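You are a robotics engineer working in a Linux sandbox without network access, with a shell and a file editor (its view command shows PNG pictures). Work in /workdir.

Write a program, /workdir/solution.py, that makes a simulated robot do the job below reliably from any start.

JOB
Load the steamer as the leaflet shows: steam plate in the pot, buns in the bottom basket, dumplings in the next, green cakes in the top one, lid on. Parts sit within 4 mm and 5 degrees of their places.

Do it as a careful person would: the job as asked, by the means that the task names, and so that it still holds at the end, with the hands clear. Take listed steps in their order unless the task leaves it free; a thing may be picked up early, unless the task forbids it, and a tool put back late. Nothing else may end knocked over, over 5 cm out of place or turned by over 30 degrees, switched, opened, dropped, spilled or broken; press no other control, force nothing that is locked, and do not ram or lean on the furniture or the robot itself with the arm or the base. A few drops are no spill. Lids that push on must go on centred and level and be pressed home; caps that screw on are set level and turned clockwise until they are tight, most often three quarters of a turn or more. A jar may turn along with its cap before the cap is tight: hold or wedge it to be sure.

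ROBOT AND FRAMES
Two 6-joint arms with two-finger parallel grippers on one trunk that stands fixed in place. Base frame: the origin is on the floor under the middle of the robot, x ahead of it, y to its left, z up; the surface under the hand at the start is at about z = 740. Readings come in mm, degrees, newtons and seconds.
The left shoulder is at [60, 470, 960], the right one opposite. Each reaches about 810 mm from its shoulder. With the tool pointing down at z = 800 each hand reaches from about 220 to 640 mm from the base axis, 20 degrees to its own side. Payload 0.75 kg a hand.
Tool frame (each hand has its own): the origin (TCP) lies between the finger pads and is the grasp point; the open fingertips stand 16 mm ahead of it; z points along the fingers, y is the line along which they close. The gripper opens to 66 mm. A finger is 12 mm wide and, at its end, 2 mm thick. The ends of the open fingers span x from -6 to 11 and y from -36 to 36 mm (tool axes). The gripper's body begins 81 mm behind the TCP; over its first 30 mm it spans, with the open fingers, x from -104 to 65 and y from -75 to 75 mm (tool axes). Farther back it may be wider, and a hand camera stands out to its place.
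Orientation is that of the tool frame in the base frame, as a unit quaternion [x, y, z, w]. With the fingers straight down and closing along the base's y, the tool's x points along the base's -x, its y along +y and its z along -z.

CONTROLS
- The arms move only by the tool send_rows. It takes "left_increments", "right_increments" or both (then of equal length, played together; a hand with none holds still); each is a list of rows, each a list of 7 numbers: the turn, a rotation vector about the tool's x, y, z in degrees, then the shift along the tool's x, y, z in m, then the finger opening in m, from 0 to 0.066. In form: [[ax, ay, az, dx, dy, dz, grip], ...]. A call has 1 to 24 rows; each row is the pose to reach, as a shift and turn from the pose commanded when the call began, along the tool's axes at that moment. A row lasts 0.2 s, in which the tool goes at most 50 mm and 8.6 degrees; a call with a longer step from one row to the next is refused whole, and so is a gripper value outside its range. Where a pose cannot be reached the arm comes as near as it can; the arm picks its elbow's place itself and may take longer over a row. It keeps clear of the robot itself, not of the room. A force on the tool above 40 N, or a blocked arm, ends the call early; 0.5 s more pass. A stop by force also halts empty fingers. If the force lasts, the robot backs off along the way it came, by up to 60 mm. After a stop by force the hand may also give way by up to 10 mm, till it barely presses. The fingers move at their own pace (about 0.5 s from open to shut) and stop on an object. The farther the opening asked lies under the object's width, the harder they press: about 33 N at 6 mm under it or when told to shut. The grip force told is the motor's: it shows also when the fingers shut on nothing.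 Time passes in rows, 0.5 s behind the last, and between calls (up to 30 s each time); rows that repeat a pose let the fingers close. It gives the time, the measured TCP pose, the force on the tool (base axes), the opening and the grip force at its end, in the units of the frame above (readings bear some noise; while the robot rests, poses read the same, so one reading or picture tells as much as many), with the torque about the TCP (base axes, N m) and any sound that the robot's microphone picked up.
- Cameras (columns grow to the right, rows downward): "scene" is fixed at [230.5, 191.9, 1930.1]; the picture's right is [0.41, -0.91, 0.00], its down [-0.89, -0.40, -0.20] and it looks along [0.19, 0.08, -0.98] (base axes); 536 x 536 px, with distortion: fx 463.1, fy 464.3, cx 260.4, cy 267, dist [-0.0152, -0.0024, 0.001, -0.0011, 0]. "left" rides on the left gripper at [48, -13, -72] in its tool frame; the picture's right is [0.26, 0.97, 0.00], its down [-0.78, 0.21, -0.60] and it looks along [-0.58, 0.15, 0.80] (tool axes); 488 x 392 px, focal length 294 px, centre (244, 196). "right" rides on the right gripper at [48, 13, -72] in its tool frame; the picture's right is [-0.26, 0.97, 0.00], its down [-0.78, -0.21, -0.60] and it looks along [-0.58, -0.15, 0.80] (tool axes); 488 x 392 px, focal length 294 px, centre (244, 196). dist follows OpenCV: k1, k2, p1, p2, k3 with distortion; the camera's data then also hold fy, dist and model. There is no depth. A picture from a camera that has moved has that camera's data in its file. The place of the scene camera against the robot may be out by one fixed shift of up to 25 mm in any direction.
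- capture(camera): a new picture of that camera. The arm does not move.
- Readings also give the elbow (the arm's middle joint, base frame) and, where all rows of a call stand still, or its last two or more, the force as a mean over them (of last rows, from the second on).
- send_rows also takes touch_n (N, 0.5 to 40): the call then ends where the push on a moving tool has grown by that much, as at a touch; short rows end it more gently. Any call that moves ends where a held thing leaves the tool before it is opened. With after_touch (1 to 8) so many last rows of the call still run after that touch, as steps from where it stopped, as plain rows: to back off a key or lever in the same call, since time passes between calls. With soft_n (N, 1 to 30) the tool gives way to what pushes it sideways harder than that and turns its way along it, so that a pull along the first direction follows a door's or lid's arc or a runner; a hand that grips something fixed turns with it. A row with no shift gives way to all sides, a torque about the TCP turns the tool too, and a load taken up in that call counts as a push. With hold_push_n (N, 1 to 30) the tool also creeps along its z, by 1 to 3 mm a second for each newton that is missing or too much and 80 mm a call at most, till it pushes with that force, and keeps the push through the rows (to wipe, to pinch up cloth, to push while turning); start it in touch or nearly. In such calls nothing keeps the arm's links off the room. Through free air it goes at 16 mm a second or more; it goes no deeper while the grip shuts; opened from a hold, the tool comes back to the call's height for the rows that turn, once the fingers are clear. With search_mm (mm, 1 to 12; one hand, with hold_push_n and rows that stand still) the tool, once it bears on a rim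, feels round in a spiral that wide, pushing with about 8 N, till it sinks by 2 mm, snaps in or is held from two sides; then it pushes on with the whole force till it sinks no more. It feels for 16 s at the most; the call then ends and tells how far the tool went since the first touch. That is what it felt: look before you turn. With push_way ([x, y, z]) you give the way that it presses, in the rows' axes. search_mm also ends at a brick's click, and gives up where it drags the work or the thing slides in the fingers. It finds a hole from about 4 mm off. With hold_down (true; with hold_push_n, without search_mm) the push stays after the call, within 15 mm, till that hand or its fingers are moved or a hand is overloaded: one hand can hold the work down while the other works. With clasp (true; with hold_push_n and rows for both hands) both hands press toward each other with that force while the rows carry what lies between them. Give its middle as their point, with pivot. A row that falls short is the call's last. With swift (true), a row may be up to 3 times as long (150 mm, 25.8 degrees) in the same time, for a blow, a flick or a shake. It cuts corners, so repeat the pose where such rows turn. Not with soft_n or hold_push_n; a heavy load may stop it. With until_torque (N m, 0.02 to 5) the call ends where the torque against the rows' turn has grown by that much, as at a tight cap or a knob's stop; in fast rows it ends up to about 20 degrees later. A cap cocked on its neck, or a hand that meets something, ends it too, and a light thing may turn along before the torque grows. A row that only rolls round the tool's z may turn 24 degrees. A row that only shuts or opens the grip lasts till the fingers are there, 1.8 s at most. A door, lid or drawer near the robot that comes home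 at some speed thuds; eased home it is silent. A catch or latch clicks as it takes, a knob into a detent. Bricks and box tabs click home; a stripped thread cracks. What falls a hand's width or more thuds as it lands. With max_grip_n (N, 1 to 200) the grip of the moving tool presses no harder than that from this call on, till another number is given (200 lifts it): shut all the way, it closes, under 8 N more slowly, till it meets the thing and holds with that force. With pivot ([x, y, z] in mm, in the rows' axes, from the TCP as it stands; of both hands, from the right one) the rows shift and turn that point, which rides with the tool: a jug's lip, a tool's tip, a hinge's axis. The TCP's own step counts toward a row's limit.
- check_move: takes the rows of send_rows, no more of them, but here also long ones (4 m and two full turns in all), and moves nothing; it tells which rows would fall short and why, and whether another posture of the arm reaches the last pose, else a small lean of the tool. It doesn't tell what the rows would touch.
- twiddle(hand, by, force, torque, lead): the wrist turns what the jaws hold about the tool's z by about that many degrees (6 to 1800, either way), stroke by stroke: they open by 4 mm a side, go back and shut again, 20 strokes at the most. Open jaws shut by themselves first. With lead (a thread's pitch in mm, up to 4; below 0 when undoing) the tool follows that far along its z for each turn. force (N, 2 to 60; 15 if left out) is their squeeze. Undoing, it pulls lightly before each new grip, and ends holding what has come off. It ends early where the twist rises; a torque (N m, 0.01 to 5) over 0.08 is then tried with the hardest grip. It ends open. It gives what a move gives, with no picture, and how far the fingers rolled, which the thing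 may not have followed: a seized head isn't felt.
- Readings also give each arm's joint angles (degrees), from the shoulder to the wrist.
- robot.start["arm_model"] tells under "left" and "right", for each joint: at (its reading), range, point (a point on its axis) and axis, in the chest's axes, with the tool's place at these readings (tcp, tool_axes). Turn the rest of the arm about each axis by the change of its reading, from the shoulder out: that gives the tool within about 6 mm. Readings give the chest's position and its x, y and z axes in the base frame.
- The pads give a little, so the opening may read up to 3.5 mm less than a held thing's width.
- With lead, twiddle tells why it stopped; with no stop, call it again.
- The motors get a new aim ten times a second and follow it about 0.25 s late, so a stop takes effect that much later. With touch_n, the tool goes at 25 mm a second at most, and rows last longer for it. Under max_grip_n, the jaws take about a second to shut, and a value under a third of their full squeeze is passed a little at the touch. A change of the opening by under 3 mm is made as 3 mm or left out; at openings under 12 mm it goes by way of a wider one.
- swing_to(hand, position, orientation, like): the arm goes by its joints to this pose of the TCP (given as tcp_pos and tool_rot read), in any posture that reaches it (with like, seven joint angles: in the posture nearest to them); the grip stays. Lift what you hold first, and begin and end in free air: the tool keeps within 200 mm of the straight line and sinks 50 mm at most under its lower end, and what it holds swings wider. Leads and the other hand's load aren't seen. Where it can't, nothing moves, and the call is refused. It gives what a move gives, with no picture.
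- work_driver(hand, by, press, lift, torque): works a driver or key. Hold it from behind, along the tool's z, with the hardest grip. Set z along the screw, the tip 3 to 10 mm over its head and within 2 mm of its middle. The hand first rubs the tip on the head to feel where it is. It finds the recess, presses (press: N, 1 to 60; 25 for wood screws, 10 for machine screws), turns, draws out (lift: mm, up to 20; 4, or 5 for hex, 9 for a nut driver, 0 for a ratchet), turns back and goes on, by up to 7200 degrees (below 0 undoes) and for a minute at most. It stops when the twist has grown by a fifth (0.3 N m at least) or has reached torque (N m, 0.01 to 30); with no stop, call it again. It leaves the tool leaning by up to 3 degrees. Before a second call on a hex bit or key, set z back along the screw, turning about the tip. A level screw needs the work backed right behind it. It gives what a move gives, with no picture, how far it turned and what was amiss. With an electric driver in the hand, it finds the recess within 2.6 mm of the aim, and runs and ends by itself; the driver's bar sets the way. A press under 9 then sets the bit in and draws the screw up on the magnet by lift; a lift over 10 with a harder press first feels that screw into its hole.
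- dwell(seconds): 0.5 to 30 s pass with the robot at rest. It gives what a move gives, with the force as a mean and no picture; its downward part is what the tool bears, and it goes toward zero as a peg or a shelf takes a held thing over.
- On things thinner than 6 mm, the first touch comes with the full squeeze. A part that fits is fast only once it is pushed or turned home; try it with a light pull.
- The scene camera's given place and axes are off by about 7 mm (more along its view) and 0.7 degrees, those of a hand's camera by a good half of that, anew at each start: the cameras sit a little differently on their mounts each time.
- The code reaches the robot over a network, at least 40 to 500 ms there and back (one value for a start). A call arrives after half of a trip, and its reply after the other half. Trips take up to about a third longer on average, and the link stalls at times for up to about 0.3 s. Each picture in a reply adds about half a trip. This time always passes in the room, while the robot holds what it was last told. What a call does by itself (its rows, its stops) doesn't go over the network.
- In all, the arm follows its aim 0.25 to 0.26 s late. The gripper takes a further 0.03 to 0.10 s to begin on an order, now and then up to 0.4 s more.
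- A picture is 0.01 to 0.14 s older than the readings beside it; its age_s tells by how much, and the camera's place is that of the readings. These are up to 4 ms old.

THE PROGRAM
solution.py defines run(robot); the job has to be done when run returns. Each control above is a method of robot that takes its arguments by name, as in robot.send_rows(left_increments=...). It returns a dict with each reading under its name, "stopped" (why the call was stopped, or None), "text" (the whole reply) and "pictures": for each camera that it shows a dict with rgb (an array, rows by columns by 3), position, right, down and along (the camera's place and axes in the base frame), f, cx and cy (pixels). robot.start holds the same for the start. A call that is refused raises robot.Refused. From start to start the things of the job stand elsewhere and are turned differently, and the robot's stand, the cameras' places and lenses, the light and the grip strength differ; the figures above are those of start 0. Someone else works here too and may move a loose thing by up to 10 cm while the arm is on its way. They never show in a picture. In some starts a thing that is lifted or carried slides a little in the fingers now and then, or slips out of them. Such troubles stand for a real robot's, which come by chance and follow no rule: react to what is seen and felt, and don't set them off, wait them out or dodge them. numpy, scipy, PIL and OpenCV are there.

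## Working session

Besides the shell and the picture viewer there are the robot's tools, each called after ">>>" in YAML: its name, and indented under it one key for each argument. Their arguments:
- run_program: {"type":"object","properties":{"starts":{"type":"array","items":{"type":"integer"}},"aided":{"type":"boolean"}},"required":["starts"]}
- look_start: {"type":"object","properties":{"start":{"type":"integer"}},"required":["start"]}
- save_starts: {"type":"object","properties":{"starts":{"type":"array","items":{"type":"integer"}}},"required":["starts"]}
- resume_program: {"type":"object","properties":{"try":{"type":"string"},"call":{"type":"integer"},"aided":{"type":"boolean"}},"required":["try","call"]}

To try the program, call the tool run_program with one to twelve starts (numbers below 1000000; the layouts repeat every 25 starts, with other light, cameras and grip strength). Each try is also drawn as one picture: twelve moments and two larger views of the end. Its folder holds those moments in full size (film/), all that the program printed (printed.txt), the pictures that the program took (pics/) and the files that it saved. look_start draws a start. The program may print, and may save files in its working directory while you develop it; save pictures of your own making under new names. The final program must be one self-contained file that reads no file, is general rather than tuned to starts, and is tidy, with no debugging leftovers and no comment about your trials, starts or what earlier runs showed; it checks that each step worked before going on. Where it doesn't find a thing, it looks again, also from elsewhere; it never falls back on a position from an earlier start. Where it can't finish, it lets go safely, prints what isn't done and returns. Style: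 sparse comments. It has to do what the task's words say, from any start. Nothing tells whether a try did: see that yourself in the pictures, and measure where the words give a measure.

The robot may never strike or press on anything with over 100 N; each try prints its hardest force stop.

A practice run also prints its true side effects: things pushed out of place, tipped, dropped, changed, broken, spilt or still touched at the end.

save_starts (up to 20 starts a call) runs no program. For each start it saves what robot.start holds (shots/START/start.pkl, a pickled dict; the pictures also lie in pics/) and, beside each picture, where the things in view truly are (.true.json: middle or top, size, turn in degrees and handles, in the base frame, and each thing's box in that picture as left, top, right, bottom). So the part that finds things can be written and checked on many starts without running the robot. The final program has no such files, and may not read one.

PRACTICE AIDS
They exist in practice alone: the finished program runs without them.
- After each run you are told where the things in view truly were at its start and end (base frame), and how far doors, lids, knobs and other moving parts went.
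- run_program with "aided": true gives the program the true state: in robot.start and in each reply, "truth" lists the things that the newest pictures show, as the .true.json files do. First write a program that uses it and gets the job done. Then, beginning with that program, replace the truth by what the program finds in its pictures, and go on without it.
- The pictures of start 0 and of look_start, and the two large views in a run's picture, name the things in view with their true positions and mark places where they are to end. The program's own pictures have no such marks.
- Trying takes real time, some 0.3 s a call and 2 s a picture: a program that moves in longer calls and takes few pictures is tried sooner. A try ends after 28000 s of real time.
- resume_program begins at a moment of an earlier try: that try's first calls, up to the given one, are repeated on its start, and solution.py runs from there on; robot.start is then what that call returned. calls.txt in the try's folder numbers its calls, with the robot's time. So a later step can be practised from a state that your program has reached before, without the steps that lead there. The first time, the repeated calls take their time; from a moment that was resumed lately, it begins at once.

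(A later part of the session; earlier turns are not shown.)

```bash
cd /workdir; ls runs/003_start0 runs/003_start0/pics runs/003_start0/film | head -100; cut -c1-1500 runs/003_start0/printed.txt | head -60; cat runs/003_start0/calls.txt | head -8
```

```text
runs/003_start0:
calls.txt
film
film.png
log.pkl
pics
printed.txt
solution.py

runs/003_start0/film:
00_0s.png
01_6s.png
02_13s.png
03_13s.png
04_19s.png
05_24s.png
06_30s.png
07_35s.png
08_41s.png
09_41s.png
10_46s.png
11_46s.png

runs/003_start0/pics:
000_left.json
000_left.png
000_right.json
000_right.png
000_scene.json
000_scene.png
002_left.json
002_left.png
005_right.json
005_right.png
008_left.json
008_left.png
010_left.json
010_left.png
013_left.json
013_left.png
016_left.json
016_left.png
018_left.json
018_left.png
020_left.json
020_left.png
023_left.json
023_left.png
025_left.json
025_left.png
028_left.json
028_left.png
030_left.json
030_left.png
032_left.json
032_left.png
035_left.json
035_left.png
037_left.json
037_left.png
039_left.json
039_left.png
043_right.json
043_right.png
046_right.json
046_right.png
049_right.json
049_right.png
051_right.json
051_right.png
052_scene.json
052_scene.png
time: 0.9
left_tcp_pos: [315.8, 274.9, 1097.1]
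left_tool_rot: [0.0, 1.0, 0.003, -0.004]
left_force: [-2.0, 1.3, -3.1]
left_moment: [-0.07, -0.11, -0.01]
left_gripper_width: 66.0
left_grasp_force: 0.0
left_joint angles: [37.3, -6.4, 0.0, 90.3, 0.0, 96.8, 37.3]
left_elbow: [80.2, 454.0, 1265.0]
right_tcp_pos: [352.9, -26.7, 979.5]
right_tool_rot: [-0.001, 1.0, -0.006, -0.004]
right_force: [4.7, 6.3, 3.6]
right_moment: [-0.13, 0.08, 0.03]
right_gripper_width: 66.0
right_grasp_force: 0.1
right_joint angles: [56.6, 39.1, 0.0, 46.3, 0.0, 95.5, 56.5]
right_elbow: [189.9, -274.0, 1154.9]
left joints allow a turn about the tool's z of: [210.0, -130.0]
chest position: [0.1, -0.1, 960.1]
chest axes: [[1.0, 0.0, 0.0], [0.0, 1.0, 0.0], [0.0, 0.0, 1.0]]
[] ['stopped', 'text', 'time', 'left_tcp_pos', 'left_tool_rot', 'left_force', 'left_moment', 'left_gripper_width', 'left_grasp_force', 'left_joint angles', 'left_elbow', 'right_tcp_pos', 'right_tool_rot', 'right_force', 'right_moment', 'right_gripper_width', 'right_grasp_force', 'right_joint angles', 'right_elbow', "left joints allow a turn about the tool's z of", 'chest position', 'chest axes', 'truth', 'pictures']
--
taken
['left'] ['stopped', 'text', 'taken', 'truth', 'pictures']
--
{'stopped': None, 'text': 'left hand would fall short: row 1 (row 1: joint 5 at its end (1 is at the shoulder); short by 295.0 mm and 0.0 degrees; no clear posture reaches the last pose from here)', 'left hand would fall short': 'row 1 (row 1: joint 5 at its end (1 is at the shoulder); short by 295.0 mm and 0.0 degrees; no clear posture reaches the last pose from here)', 'truth': [{'name': 'steamer pot', 'centre': [565.0, 300.0, 788.0], 'size': [200.0, 177.0, 97.0], 'yaw': -30.0, 'tilt': 0, 'foot_top_z': [740.0, 837.0]}, {'name': 'steam plate', 'centre': [681.0, -119.0, 751.0], 'size': [134.0, 134.0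, 22.0], 'yaw': 92.0, 'tilt': 0, 'foot_top_z': [740.0, 762.0]}, {'name': 'bamboo steamer basket', 'centre': [581.0, 515.0, 766.0], 'size': [165.0, 165.0, 52.0], 'yaw': -94.0, 'tilt': 0, 'foot_top_z': [740.0, 792.0]}, {'name': 'frozen white bun', 'centre': [319.0, 315.0, 764.0], 'size': [50.0, 48.0, 33.0], 'yaw': -166.0, 'tilt': 0, 'foot_top_z': [748.0, 781.0]}, {'name': 'frozen white bun', 'centre': [412.0, 321.0, 764.0], 'size': [50.0, 48.0, 33.0], 'yaw': -53.0, 'tilt': 0, 'foot_top_z': [748.0, 781.0]}, {'name': 'frozen white bun', 'centre': [334.0, 242.0, 764.0], 'size': [50.0, 48.0, 33.0], 'yaw': -16.0, 'tilt': 0, 'foot_top_z': [748.0, 781.0]}, {'name': 'frozen white bun', 'centre': [412.0, 242.0, 764.0], 'size': [50.0, 48.0, 33.0], 'yaw': 21.0, 'tilt': 0, 'foot_top_z': [748.0, 781.0]}, {'name': 'bamboo steamer basket', 'centre': [479.0, 775.0, 766.0], 'size': [165.0, 165.0, 52.
swing right [300, -400, 1050] 4.1 [301.4, -398.5, 1045.2] [16.6, -19.3, 0.0, 112.7, -0.1, 87.9, 16.7] [4.5, 2.0, 3.0]
swing left [600, 330, 1000] 6.3 [595.2, 329.3, 991.0] [16.7, 28.1, 0.0, 64.9, -5.8, 69.6, 17.9] [-8.9, 2.4, -1.2]
swing left [680, 400, 960] 8.2 [675.1, 399.9, 949.2] [7.6, 40.8, 0.0, 52.2, -3.7, 63.9, 8.3] [-9.3, 1.2, -2.5]
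refused [700, 300, 960] it found no way there; nothing moved
swing left [690, 200, 960] 10.7 [689.1, 200.6, 951.1] [27.5, 59.5, 0.0, 19.7, -15.7, 70.6, 28.3] [-8.8, 4.2, -1.8]
swing left [690, 200, 900] 12.6 [685.2, 203.7, 858.6] [27.5, 59.8, 0.0, 36.0, -18.0, 57.8, 33.3] [14.0, -6.5, -1.2]
swing left [700, 350, 900] 14.4 [696.1, 350.2, 865.9] [12.4, 53.4, 0.0, 44.4, -6.5, 60.7, 14.3] [13.9, -2.5, -1.4]
swing left [520, 300, 950] 16.6 [521.8, 301.3, 928.3] [20.1, 30.9, 0.0, 70.5, -0.2, 80.8, 19.9] [8.7, -2.5, -0.4]
swing left [560, 300, 900] 18.6 [556.8, 300.1, 892.7] [17.8, 48.2, 0.0, 47.0, 2.8, 95.5, 17.9] [-11.4, 2.7, -1.1]
swing left [420, 300, 880] 21.5 [418.1, 302.7, 867.1] [30.0, 9.7, 0.0, 119.3, -16.5, 37.1, 42.3] [5.4, -2.5, -1.1]
swing left [400, 495, 950] 23.8 [396.5, 493.9, 935.5] [-3.9, 2.2, 0.0, 111.9, -0.2, 68.0, -4.1] [-0.6, -0.2, -4.2]
swing left [375, 495, 850] 25.6 [375.9, 494.3, 851.0] [-4.0, 12.3, 0.0, 117.6, -0.8, 60.2, -3.9] [1.5, -0.2, 2.3]
swing left [470, 515, 830] 28.0 [469.4, 513.4, 829.0] [-7.6, 14.3, 0.0, 124.4, 10.7, 17.4, -17.4] [1.7, -1.1, 2.1]
swing left [400, 280, 900] 30.4 [395.9, 282.7, 888.7] [29.1, 13.8, 0.0, 106.0, 0.1, 61.8, 28.9] [-3.2, 1.2, -1.7]
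swing left [370, 280, 830] 32.3 [370.7, 281.1, 829.7] [31.3, 16.5, 0.0, 115.6, 0.1, 48.3, 31.3] [1.1, 0.3, 2.7]
swing left [300, 500, 1050] 34.6 [300.7, 498.8, 1041.4] [-6.8, -20.8, 0.0, 114.8, 0.0, 87.8, -6.9] [-0.5, 0.2, -2.6]
refused [600, -119, 860] it found no way there; nothing moved
swing right [600, -119, 790] 38.0 [595.3, -124.6, 779.6] [38.4, 57.4, 0.0, 55.5, -24.8, 47.4, 52.2] [-7.7, -6.4, 1.1]
refused [480, 50, 900] it found no way there; nothing moved
swing right [450, 20, 830] 40.2 [447.8, 12.9, 799.3] [55.3, 49.7, 0.0, 66.3, -19.3, 41.1, 37.3] [5.1, 9.2, -3.1]
swing right [330, -40, 830] 42.3 [329.4, -44.6, 806.9] [57.6, 41.8, 0.0, 75.6, 0.1, 64.8, 57.3] [4.2, 7.8, -2.9]
swing right [300, -400, 1050] 45.0 [303.5, -398.1, 1044.6] [16.3, -19.0, 0.0, 112.6, 0.3, 87.6, 16.2] [5.7, 2.1, 1.2]
1 0.9 s send_rows
2 1.2 s capture
3 1.7 s check_move
4 4.1 s swing_to
5 4.4 s capture
6 6.3 s swing_to
7 6.7 s capture
8 8.2 s swing_to
```

View /workdir/runs/003_start0/film.png

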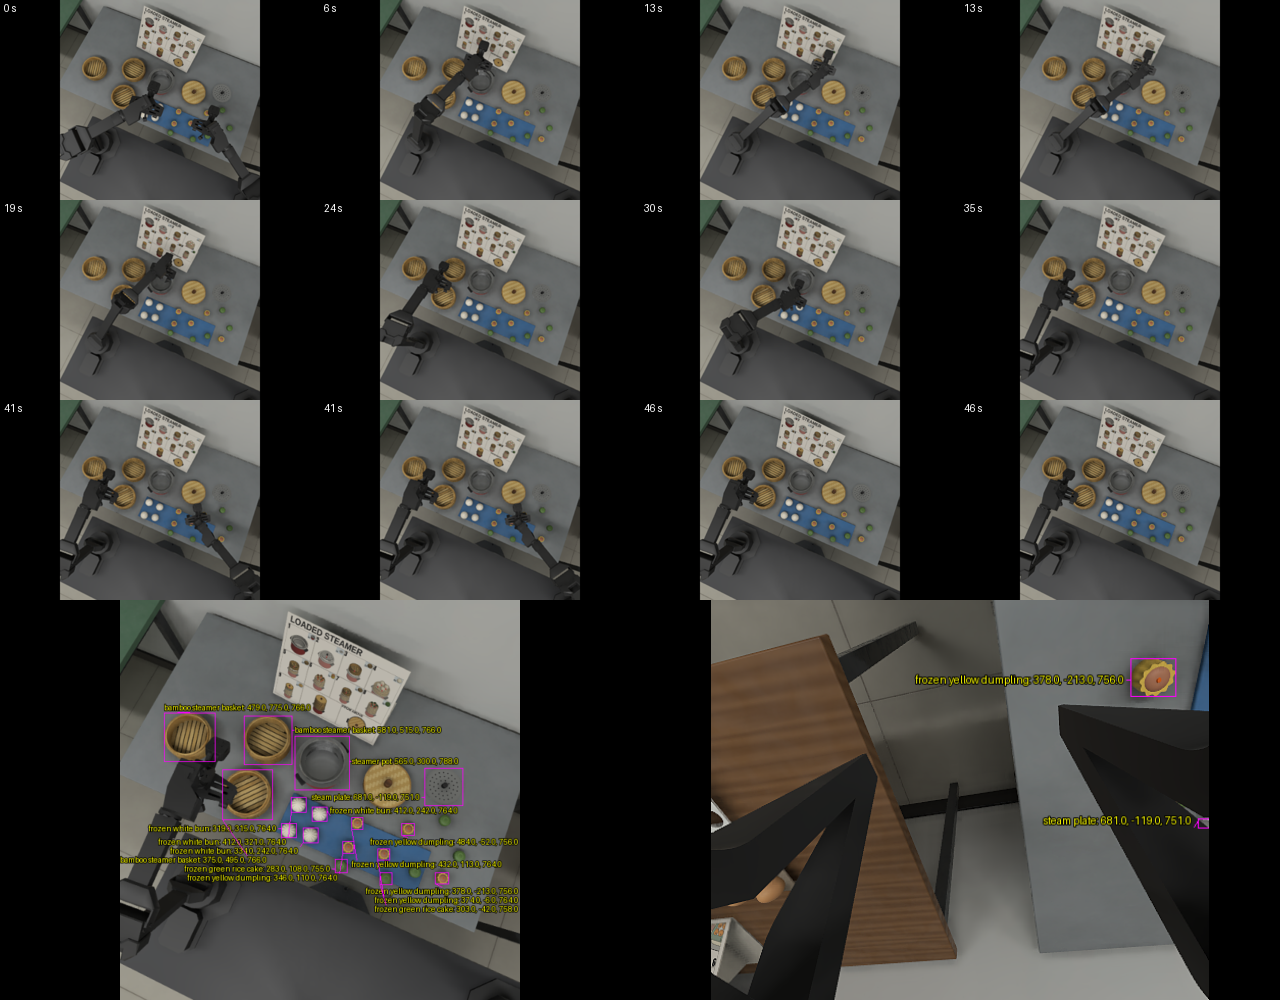

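```bash
cd /workdir; cat > mont.py <<'EOF'
import sys, cv2, numpy as np, os
def mont(files, out, cols=3, scale=1.0, flip=True):
    l=[]
    for f in files:
        im=cv2.imread(f) if isinstance(f,str) else f[0]
        name=os.path.basename(f)[:-4] if isinstance(f,str) else f[1]
        if flip and im.shape[0]!=im.shape[1]: im=np.ascontiguousarray(im[::-1,::-1])
        if scale!=1: im=cv2.resize(im,None,fx=scale,fy=scale,interpolation=cv2.INTER_CUBIC if scale>1 else cv2.INTER_AREA)
        im=im.copy(); cv2.putText(im,name,(4,14),0,0.45,(0,255,255),1)
        l.append(im)
    H=max(i.shape[0] for i in l); W=max(i.shape[1] for i in l)
    l=[cv2.copyMakeBorder(i,0,H-i.shape[0],0,W-i.shape[1],0) for i in l]
    while len(l)%cols: l.append(l[0]*0)
    cv2.imwrite(out,np.vstack([np.hstack(l[i:i+cols]) for i in range(0,len(l),cols)]))
if __name__=='__main__':
    mont(sys.argv[4:],sys.argv[1],int(sys.argv[2]),float(sys.argv[3]))
EOF
P=runs/003_start0/pics; python3 mont.py tmp/a.png 2 1.6 $P/008_left.png $P/010_left.png $P/016_left.png $P/018_left.png;  python3 mont.py tmp/b.png 3 1.1 $P/020_left.png $P/023_left.png $P/025_left.png $P/028_left.png $P/030_left.png $P/037_left.png $P/043_right.png $P/046_right.png $P/049_right.png
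```

```text
(no output)
```

View /workdir/tmp/a.png

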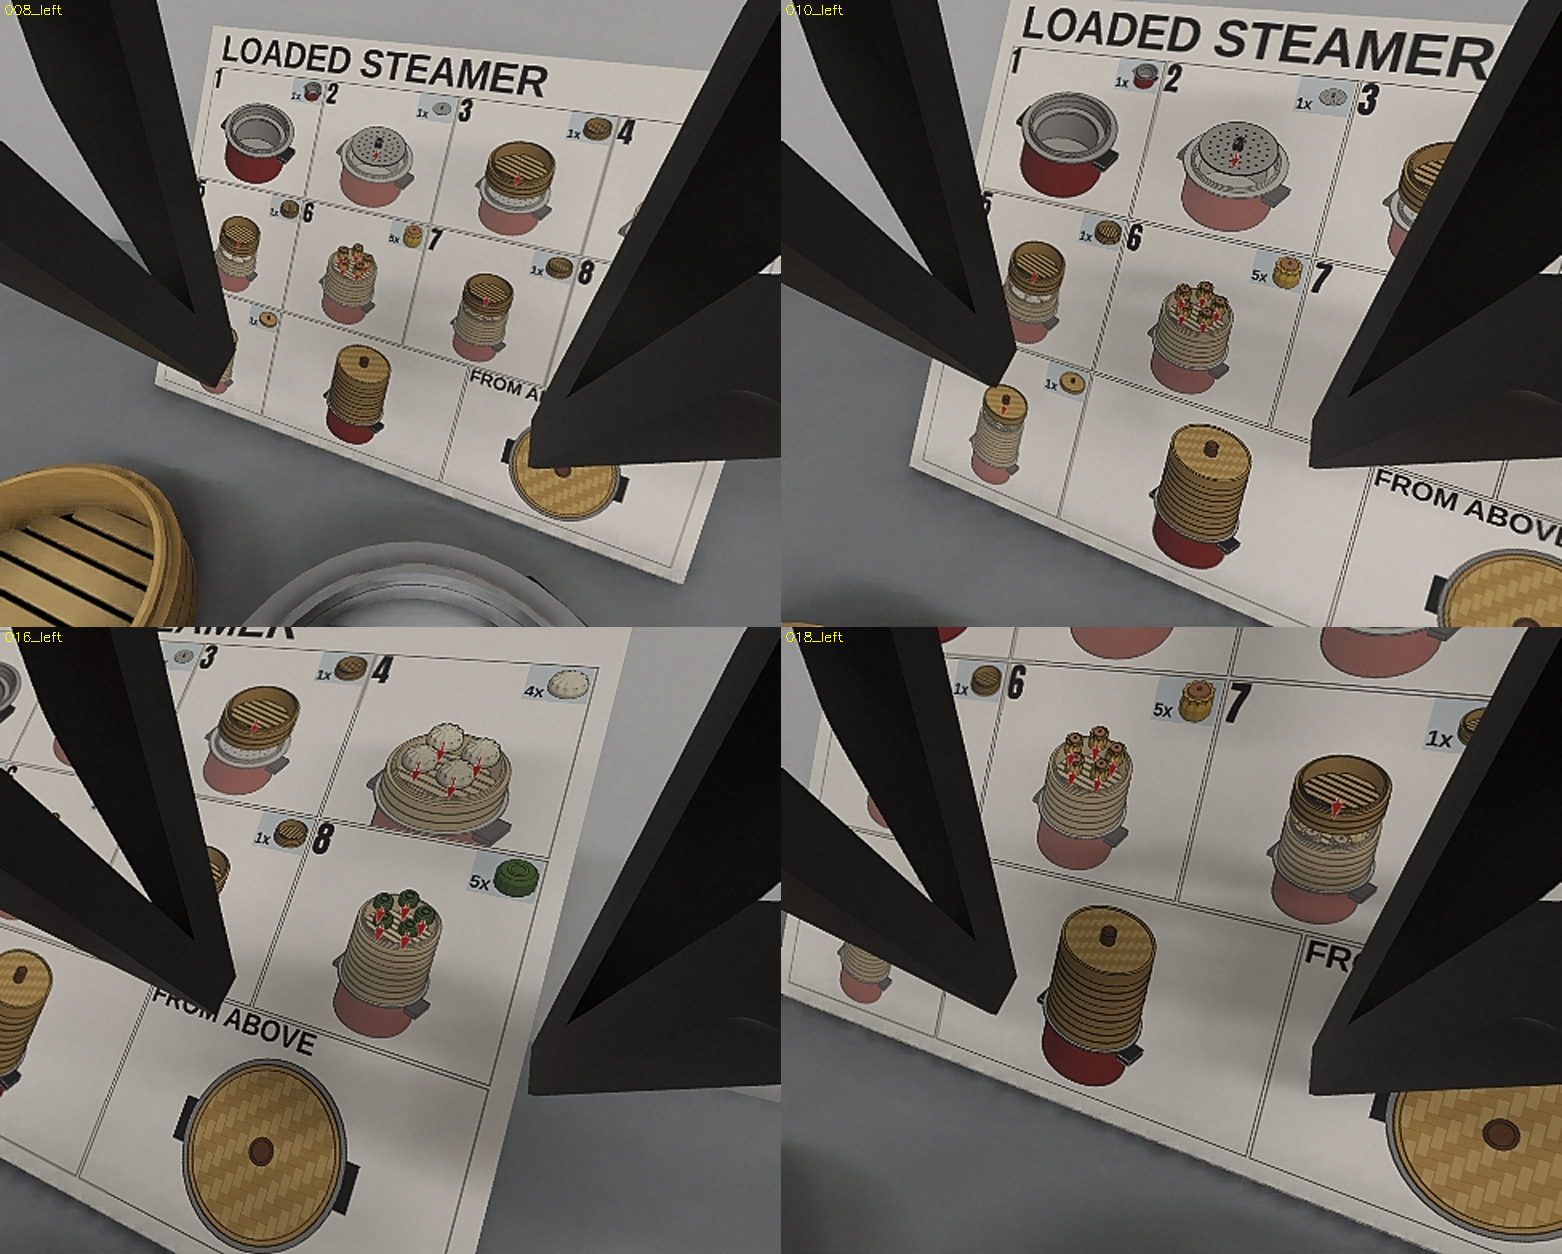

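View /workdir/tmp/b.png

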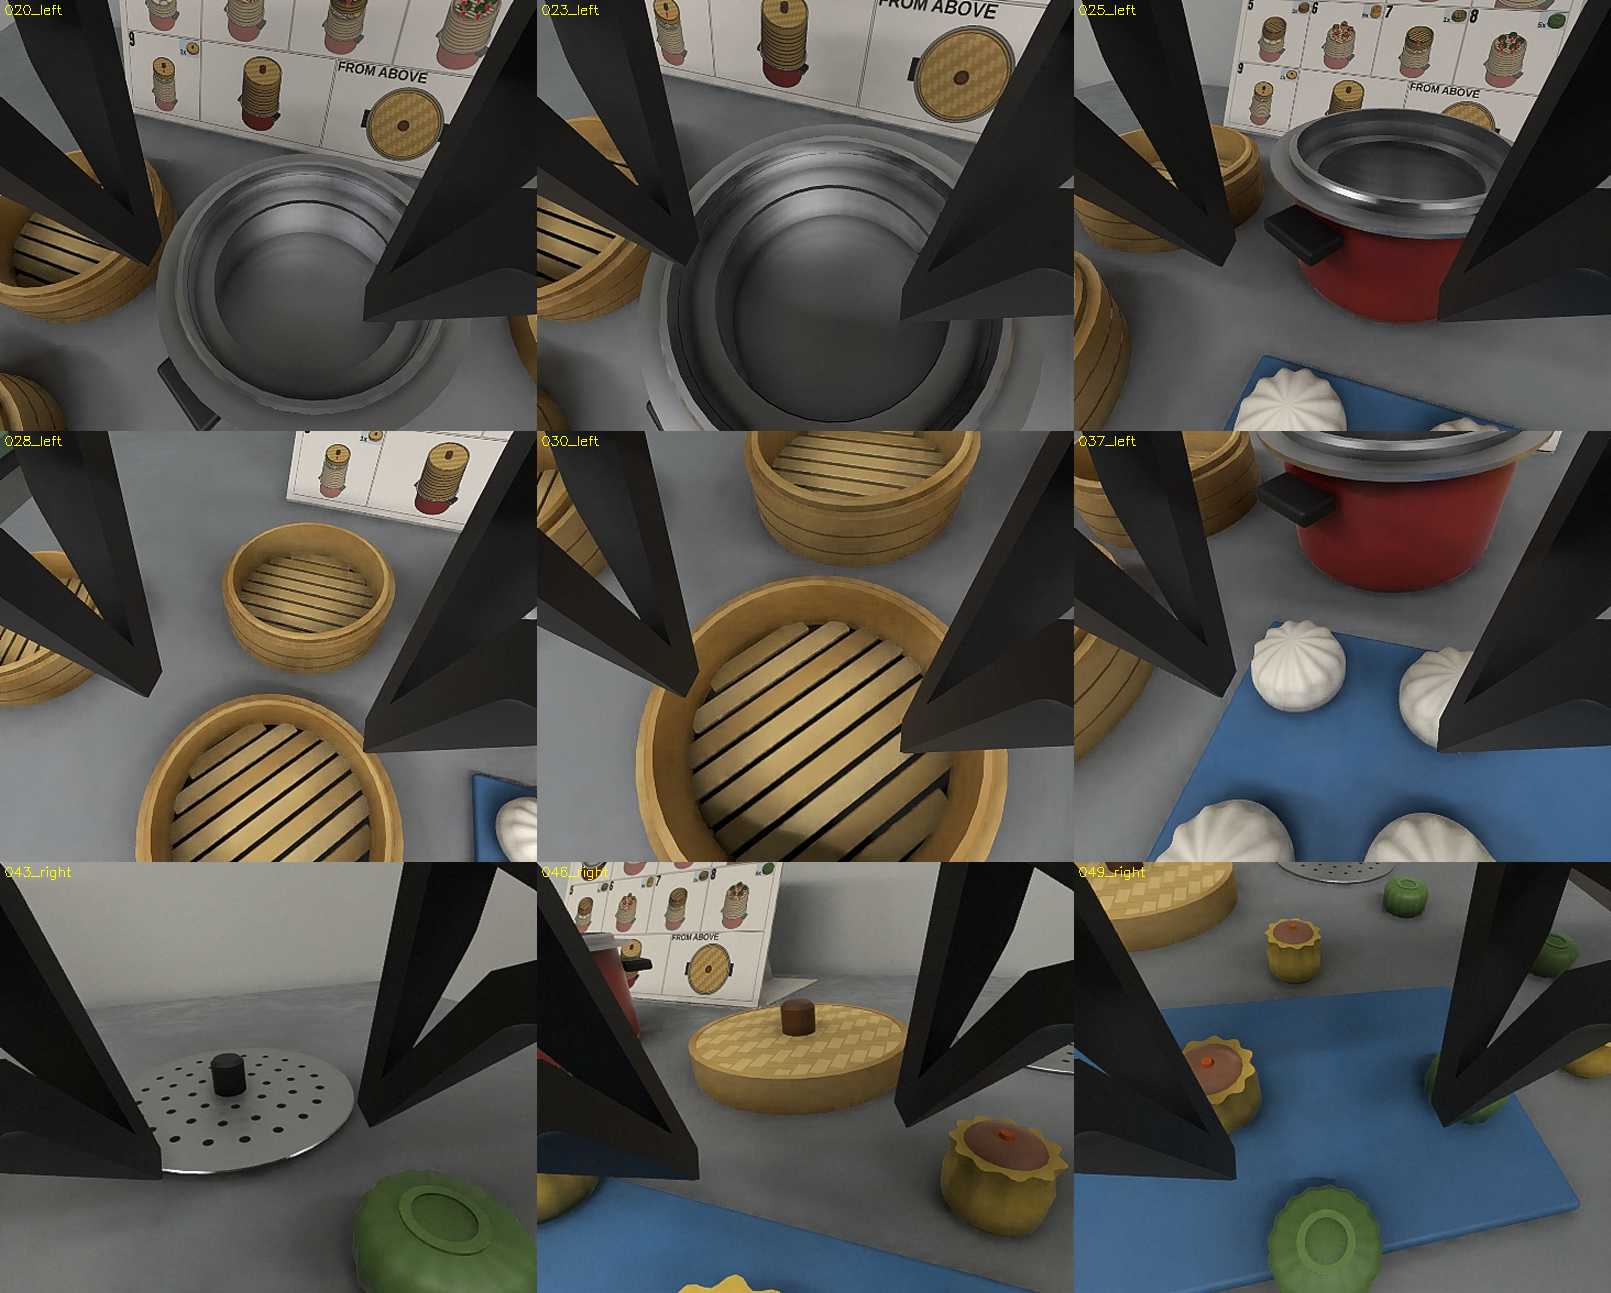

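```bash
cd /workdir; cat > t1.py <<'EOF'
import pickle, numpy as np
from scipy.spatial.transform import Rotation as Rot
np.set_printoptions(precision=3, suppress=True, linewidth=150)
for side in ['left','right']:
  acc=[]
  for i in range(25):
    s=pickle.load(open(f'shots/{i}/start.pkl','rb'))
    m=s['arm_model'][side]
    P=np.array(m['point']+[m['tcp']]); A=np.array(m['axis']); T=np.array(m['tool_axes']); q=np.radians(m['at'])
    for j in range(7):
        if j==2: continue
        R=Rot.from_rotvec(-A[j]/np.linalg.norm(A[j])*q[j]).as_matrix()
        P[j+1:]=(P[j+1:]-P[j])@R.T+P[j]; A[j+1:]=A[j+1:]@R.T; T=T@R.T
    acc.append(np.vstack([P,A,T]))
  acc=np.array(acc); print(side); print(np.hstack([acc.mean(0),acc.std(0)]))
EOF
python3 t1.py
```

```text
left
[[ 60.    470.    -48.012   0.      0.      0.032]
 [ 60.    470.     -0.      0.      0.      0.   ]
 [ 60.    470.     -0.      0.      0.      0.   ]
 [119.546 469.998 299.994   0.031   0.033   0.029]
 [119.551 470.002 499.981   0.058   0.021   0.044]
 [119.552 469.996 600.002   0.058   0.025   0.037]
 [119.558 469.979 704.729   0.079   0.034   0.055]
 [119.47  469.988 799.731   0.086   0.033   0.055]
 [  0.      0.     -1.      0.      0.      0.   ]
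 [ -0.      1.      0.      0.      0.      0.   ]
 [  0.      0.      0.      0.      0.      0.   ]
 [ -0.      1.     -0.      0.      0.      0.   ]
 [ -0.      0.     -1.      0.      0.      0.   ]
 [  0.      1.      0.      0.      0.      0.   ]
 [ -0.     -0.     -1.      0.      0.      0.   ]
 [  1.     -0.001   0.001   0.      0.      0.   ]
 [  0.001   1.     -0.      0.      0.      0.   ]
 [ -0.001   0.      1.      0.      0.      0.   ]]
right
[[  60.    -470.     -48.084    0.       0.       0.037]
 [  60.    -470.      -0.       0.       0.       0.   ]
 [  60.    -470.      -0.       0.       0.       0.   ]
 [ 119.539 -470.003  299.993    0.027    0.03     0.031]
 [ 119.536 -469.995  500.003    0.046    0.031    0.049]
 [ 119.536 -469.988  600.012    0.05     0.024    0.05 ]
 [ 119.546 -469.99   704.769    0.062    0.03     0.068]
 [ 119.459 -469.993  799.773    0.064    0.052    0.07 ]
 [   0.       0.       1.       0.       0.       0.   ]
 [   0.       1.       0.       0.       0.       0.   ]
 [   0.       0.       0.       0.       0.       0.   ]
 [   0.       1.       0.       0.       0.       0.   ]
 [   0.      -0.       1.       0.       0.       0.   ]
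 [   0.       1.      -0.       0.       0.       0.   ]
 [   0.       0.       1.       0.       0.       0.   ]
 [   1.       0.001    0.001    0.       0.       0.   ]
 [  -0.001    1.      -0.       0.       0.       0.   ]
 [  -0.001    0.       1.       0.       0.       0.   ]]
```

```bash
cd /workdir; cat > kin.py <<'EOF'
import numpy as np
from scipy.spatial.transform import Rotation as Rot

SIDE = {'left': 1, 'right': -1}
UPPER = np.array([59.55, 0., 300.])
FORE, HAND = 300., 199.75

def rz(a):
    c, s = np.cos(a), np.sin(a)
    return np.array([[c, -s, 0], [s, c, 0], [0, 0, 1.]])

def ry(a):
    c, s = np.cos(a), np.sin(a)
    return np.array([[c, 0, s], [0, 1., 0], [-s, 0, c]])

def fk(hand, q, jac=False):
    """q: radians, all about +z / +y (left readings of joints 1, 4, 6 are negated)."""
    sh = np.array([60., 470. * SIDE[hand], 960.])
    R1 = rz(q[0]); R2 = R1 @ ry(q[1]); el = sh + R2 @ UPPER
    R3 = R2 @ ry(q[2]); wr = el + R3[:, 2] * FORE
    R4 = R3 @ rz(q[3]); R5 = R4 @ ry(q[4]); R = R5 @ rz(q[5])
    p = wr + R[:, 2] * HAND
    if not jac:
        return p, R
    A = np.array([[0, 0, 1.], R1[:, 1], R1[:, 1], R3[:, 2], R4[:, 1], R5[:, 2]])
    O = np.array([sh, sh, el, wr, wr, wr])
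    return p, R, np.vstack([np.cross(A, p - O).T, A.T])

def ik(hand, p, R):
    w = np.asarray(p) - R[:, 2] * HAND - [60., 470. * SIDE[hand], 960.]
    q1 = np.arctan2(w[1], w[0]); r = np.hypot(w[0], w[1]); d = np.hypot(r, w[2])
    L = np.linalg.norm(UPPER); b = np.arctan2(UPPER[0], UPPER[2])
    c = (d * d - L * L - FORE * FORE) / (2 * L * FORE)
    if abs(c) > 1:
        return None
    e = np.arccos(c)
    q2 = np.arctan2(r, w[2]) - np.arctan2(FORE * np.sin(e), L + FORE * np.cos(e)) - b
    q3 = e + b
    M = (rz(q1) @ ry(q2 + q3)).T @ R
    q5 = np.arccos(np.clip(M[2, 2], -1, 1))
    return np.array([q1, q2, q3, np.arctan2(M[1, 2], M[0, 2]), q5, np.arctan2(M[2, 1], -M[2, 0])])

def qread(hand, r):
    a = np.radians(np.array(r[hand + '_joint angles'])[[0, 1, 3, 4, 5, 6]])
    return a * ([-1, 1, 1, -1, 1, -1] if hand == 'left' else 1)

def pose(hand, r):
    return np.array(r[hand + '_tcp_pos'], float), Rot.from_quat(r[hand + '_tool_rot']).as_matrix()

def tool(yaw, tilt=0, taz=None):
    R = rz(np.radians(yaw)) @ np.diag([-1., 1, -1])
    taz = np.radians(yaw if taz is None else taz)
    return Rot.from_rotvec(np.array([np.sin(taz), -np.cos(taz), 0]) * np.radians(tilt)).as_matrix() @ R
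EOF
cat > exp1.py <<'EOF'
import pickle
class Arm:
    def __init__(s, robot, hand, log):
        s.robot, s.hand, s.log = robot, hand, log
        s.g = 0.066
    def swing(s, p, R):
        r = s.robot.swing_to(hand=s.hand, position=list(map(float, p)), orientation=Rot.from_matrix(R).as_quat().tolist())
        s.p, s.R = np.array(p, float), R; s.note('swing', r)
    def note(s, tag, r):
        r = dict(r); r.pop('text'); s.r = r
        s.log.append(dict(tag=tag, hand=s.hand, p=s.p.copy(), R=s.R.copy(), r=r))
    def go(s, p, R=None, step=10, hold=0, tag=None, **kw):
        p = np.array(p, float); R = s.R if R is None else R
        d = s.R.T @ (p - s.p); w = Rot.from_matrix(s.R.T @ R).as_rotvec(degrees=True)
        n = int(max(1, np.ceil(np.linalg.norm(d) / step), np.ceil(np.linalg.norm(w) / (step / 5))))
        if n + hold > 24:
            k = 20 / n
            s.go(s.p + (p - s.p) * k, s.R @ Rot.from_rotvec(w * k, degrees=True).as_matrix(), step * 1.0001, 0, 'part')
            return s.go(p, R, step, hold, tag)
        rows = [list(w * k) + list(d * k / 1000) + [s.g] for k in list(np.arange(1, n + 1) / n) + [1] * hold]
        r = s.robot.send_rows(**{s.hand + '_increments': rows}, **kw)
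        s.p, s.R = p, R; s.note(tag or 'go%g' % step, r)
    def dwell(s, t):
        s.note('dwell', s.robot.dwell(seconds=t))

def run(robot):
    log = []
    L = Arm(robot, 'left', log); Rr = Arm(robot, 'right', log)
    Rr.swing([300, -400, 1050], tool(0))
    for p0, R0 in (([560, 300, 980], tool(-18, 10)), ([340, 280, 900], tool(-30, 0)), ([630, 150, 980], tool(-30, 30))):
        p0 = np.array(p0, float)
        L.swing(p0, R0); L.dwell(1); L.dwell(3)
        for step in (30, 10, 3):
            for d in ([0, 0, -50], [-50, 0, 0], [0, 50, 0]):
                L.go(p0 + d, step=step); L.dwell(1); L.go(p0, step=step); L.dwell(1)
        for k in list(range(1, 9)) + list(range(7, -1, -1)):
            L.go(p0 + [0, 0, -4 * k], tag='zstep')
        for k in list(range(1, 6)) + list(range(4, -1, -1)):
            L.go(p0 + [0, 2 * k, 0], tag='ystep')
        for k in list(range(1, 6)) + list(range(4, -1, -1)):
            L.go(p0 + [-2 * k, 0, 0], tag='xstep')
    pickle.dump(log, open('log.pkl', 'wb'))
EOF
cat kin.py exp1.py > solution.py
```

```text
(no output)
```

>>> run_program:
  starts: [0,1]

```text
start 0: the program ran to its end; ended at 373 s after 226 calls; force stops 0; side effects: none; picture: runs/004_start0/film.png
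truly, at the start (base frame, mm): steamer pot middle [565.0, 300.0, 788.0], turned -30.0 degrees; steam plate middle [681.0, -119.0, 751.0], turned 92.0 degrees; bamboo steamer basket middle [581.0, 515.0, 766.0], turned -94.0 degrees; frozen white bun middle [319.0, 315.0, 764.0], turned -166.0 degrees; frozen white bun middle [412.0, 321.0, 764.0], turned -53.0 degrees; frozen white bun middle [334.0, 242.0, 764.0], turned -16.0 degrees; frozen white bun middle [412.0, 242.0, 764.0], turned 21.0 degrees; bamboo steamer basket middle [479.0, 775.0, 766.0], turned -164.0 degrees; frozen yellow dumpling middle [501.0, -67.0, 756.0], turned -134.0 degrees; frozen yellow dumpling middle [432.0, 113.0, 764.0], turned -155.0 degrees; frozen yellow dumpling middle [346.0, 110.0, 764.0], turned 79.0 degrees; frozen yellow dumpling middle [378.0, -213.0, 756.0], turned -37.0 degrees; frozen yellow dumpling middle [393.0, 8.0, 764.0], turned -125.0 degrees; bamboo steamer basket middle [375.0, 495.0, 766.0], turned -40.0 degrees; frozen green rice cake middle [283.0, 108.0, 755.0], turned -98.0 degrees; frozen green rice cake middle [303.0, -42.0, 758.0], turned -26.0 degrees
truly, at the end (base frame, mm): steamer pot middle [565.0, 300.0, 788.0], turned -30.0 degrees; steam plate middle [681.0, -119.0, 751.0], turned 92.0 degrees; bamboo steamer basket middle [581.0, 515.0, 766.0], turned -94.0 degrees; frozen white bun middle [319.0, 315.0, 764.0], turned -166.0 degrees; frozen white bun middle [412.0, 321.0, 764.0], turned -53.0 degrees; frozen white bun middle [334.0, 242.0, 764.0], turned -16.0 degrees; frozen white bun middle [412.0, 242.0, 764.0], turned 21.0 degrees; bamboo steamer basket middle [479.0, 775.0, 766.0], turned -164.0 degrees; frozen yellow dumpling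 middle [501.0, -67.0, 756.0], turned -134.0 degrees; frozen yellow dumpling middle [432.0, 113.0, 764.0], turned -155.0 degrees; frozen yellow dumpling middle [346.0, 110.0, 764.0], turned 79.0 degrees; frozen yellow dumpling middle [378.0, -213.0, 756.0], turned -37.0 degrees; frozen yellow dumpling middle [393.0, 8.0, 764.0], turned -125.0 degrees; bamboo steamer basket middle [375.0, 495.0, 766.0], turned -40.0 degrees; frozen green rice cake middle [283.0, 108.0, 755.0], turned -98.0 degrees; frozen green rice cake middle [303.0, -42.0, 758.0], turned -26.0 degrees

start 1: the program ran to its end; ended at 309 s after 226 calls; force stops 0; side effects: none; picture: runs/004_start1/film.png
truly, at the start (base frame, mm): steamer pot middle [515.0, 200.0, 788.0], turned -30.0 degrees; steam plate middle [567.0, -215.0, 751.0], turned 94.0 degrees; bamboo steamer basket middle [553.0, 427.0, 766.0], turned -89.0 degrees; frozen white bun middle [233.0, 223.0, 761.0], turned -155.0 degrees; frozen white bun middle [362.0, 221.0, 764.0], turned -53.0 degrees; frozen white bun middle [261.0, 121.0, 764.0], turned 85.0 degrees; frozen white bun middle [362.0, 142.0, 764.0], turned 21.0 degrees; bamboo steamer basket middle [412.0, 643.0, 766.0], turned -86.0 degrees; frozen yellow dumpling middle [456.0, -273.0, 756.0], turned 10.0 degrees; frozen yellow dumpling middle [362.0, 71.0, 764.0], turned -53.0 degrees; frozen yellow dumpling middle [230.0, 49.0, 756.0], turned 113.0 degrees; frozen yellow dumpling middle [287.0, 1.0, 764.0], turned -175.0 degrees; frozen yellow dumpling middle [299.0, -136.0, 764.0], turned 118.0 degrees; bamboo steamer basket middle [325.0, 395.0, 766.0], turned -40.0 degrees; frozen green rice cake middle [362.0, -71.0, 758.0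], turned -90.0 degrees; frozen green rice cake middle [237.0, -134.0, 755.0], turned -13.0 degrees
truly, at the end (base frame, mm): steamer pot middle [515.0, 200.0, 788.0], turned -30.0 degrees; steam plate middle [567.0, -215.0, 751.0], turned 94.0 degrees; bamboo steamer basket middle [553.0, 427.0, 766.0], turned -89.0 degrees; frozen white bun middle [233.0, 223.0, 761.0], turned -155.0 degrees; frozen white bun middle [362.0, 221.0, 764.0], turned -53.0 degrees; frozen white bun middle [261.0, 121.0, 764.0], turned 85.0 degrees; frozen white bun middle [362.0, 142.0, 764.0], turned 21.0 degrees; bamboo steamer basket middle [412.0, 643.0, 766.0], turned -86.0 degrees; frozen yellow dumpling middle [456.0, -273.0, 756.0], turned 10.0 degrees; frozen yellow dumpling middle [362.0, 71.0, 764.0], turned -53.0 degrees; frozen yellow dumpling middle [230.0, 49.0, 756.0], turned 113.0 degrees; frozen yellow dumpling middle [287.0, 1.0, 764.0], turned -175.0 degrees; frozen yellow dumpling middle [299.0, -136.0, 764.0], turned 118.0 degrees; bamboo steamer basket middle [325.0, 395.0, 766.0], turned -40.0 degrees; frozen green rice cake middle [362.0, -71.0, 758.0], turned -90.0 degrees; frozen green rice cake middle [237.0, -134.0, 755.0], turned -13.0 degrees
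```

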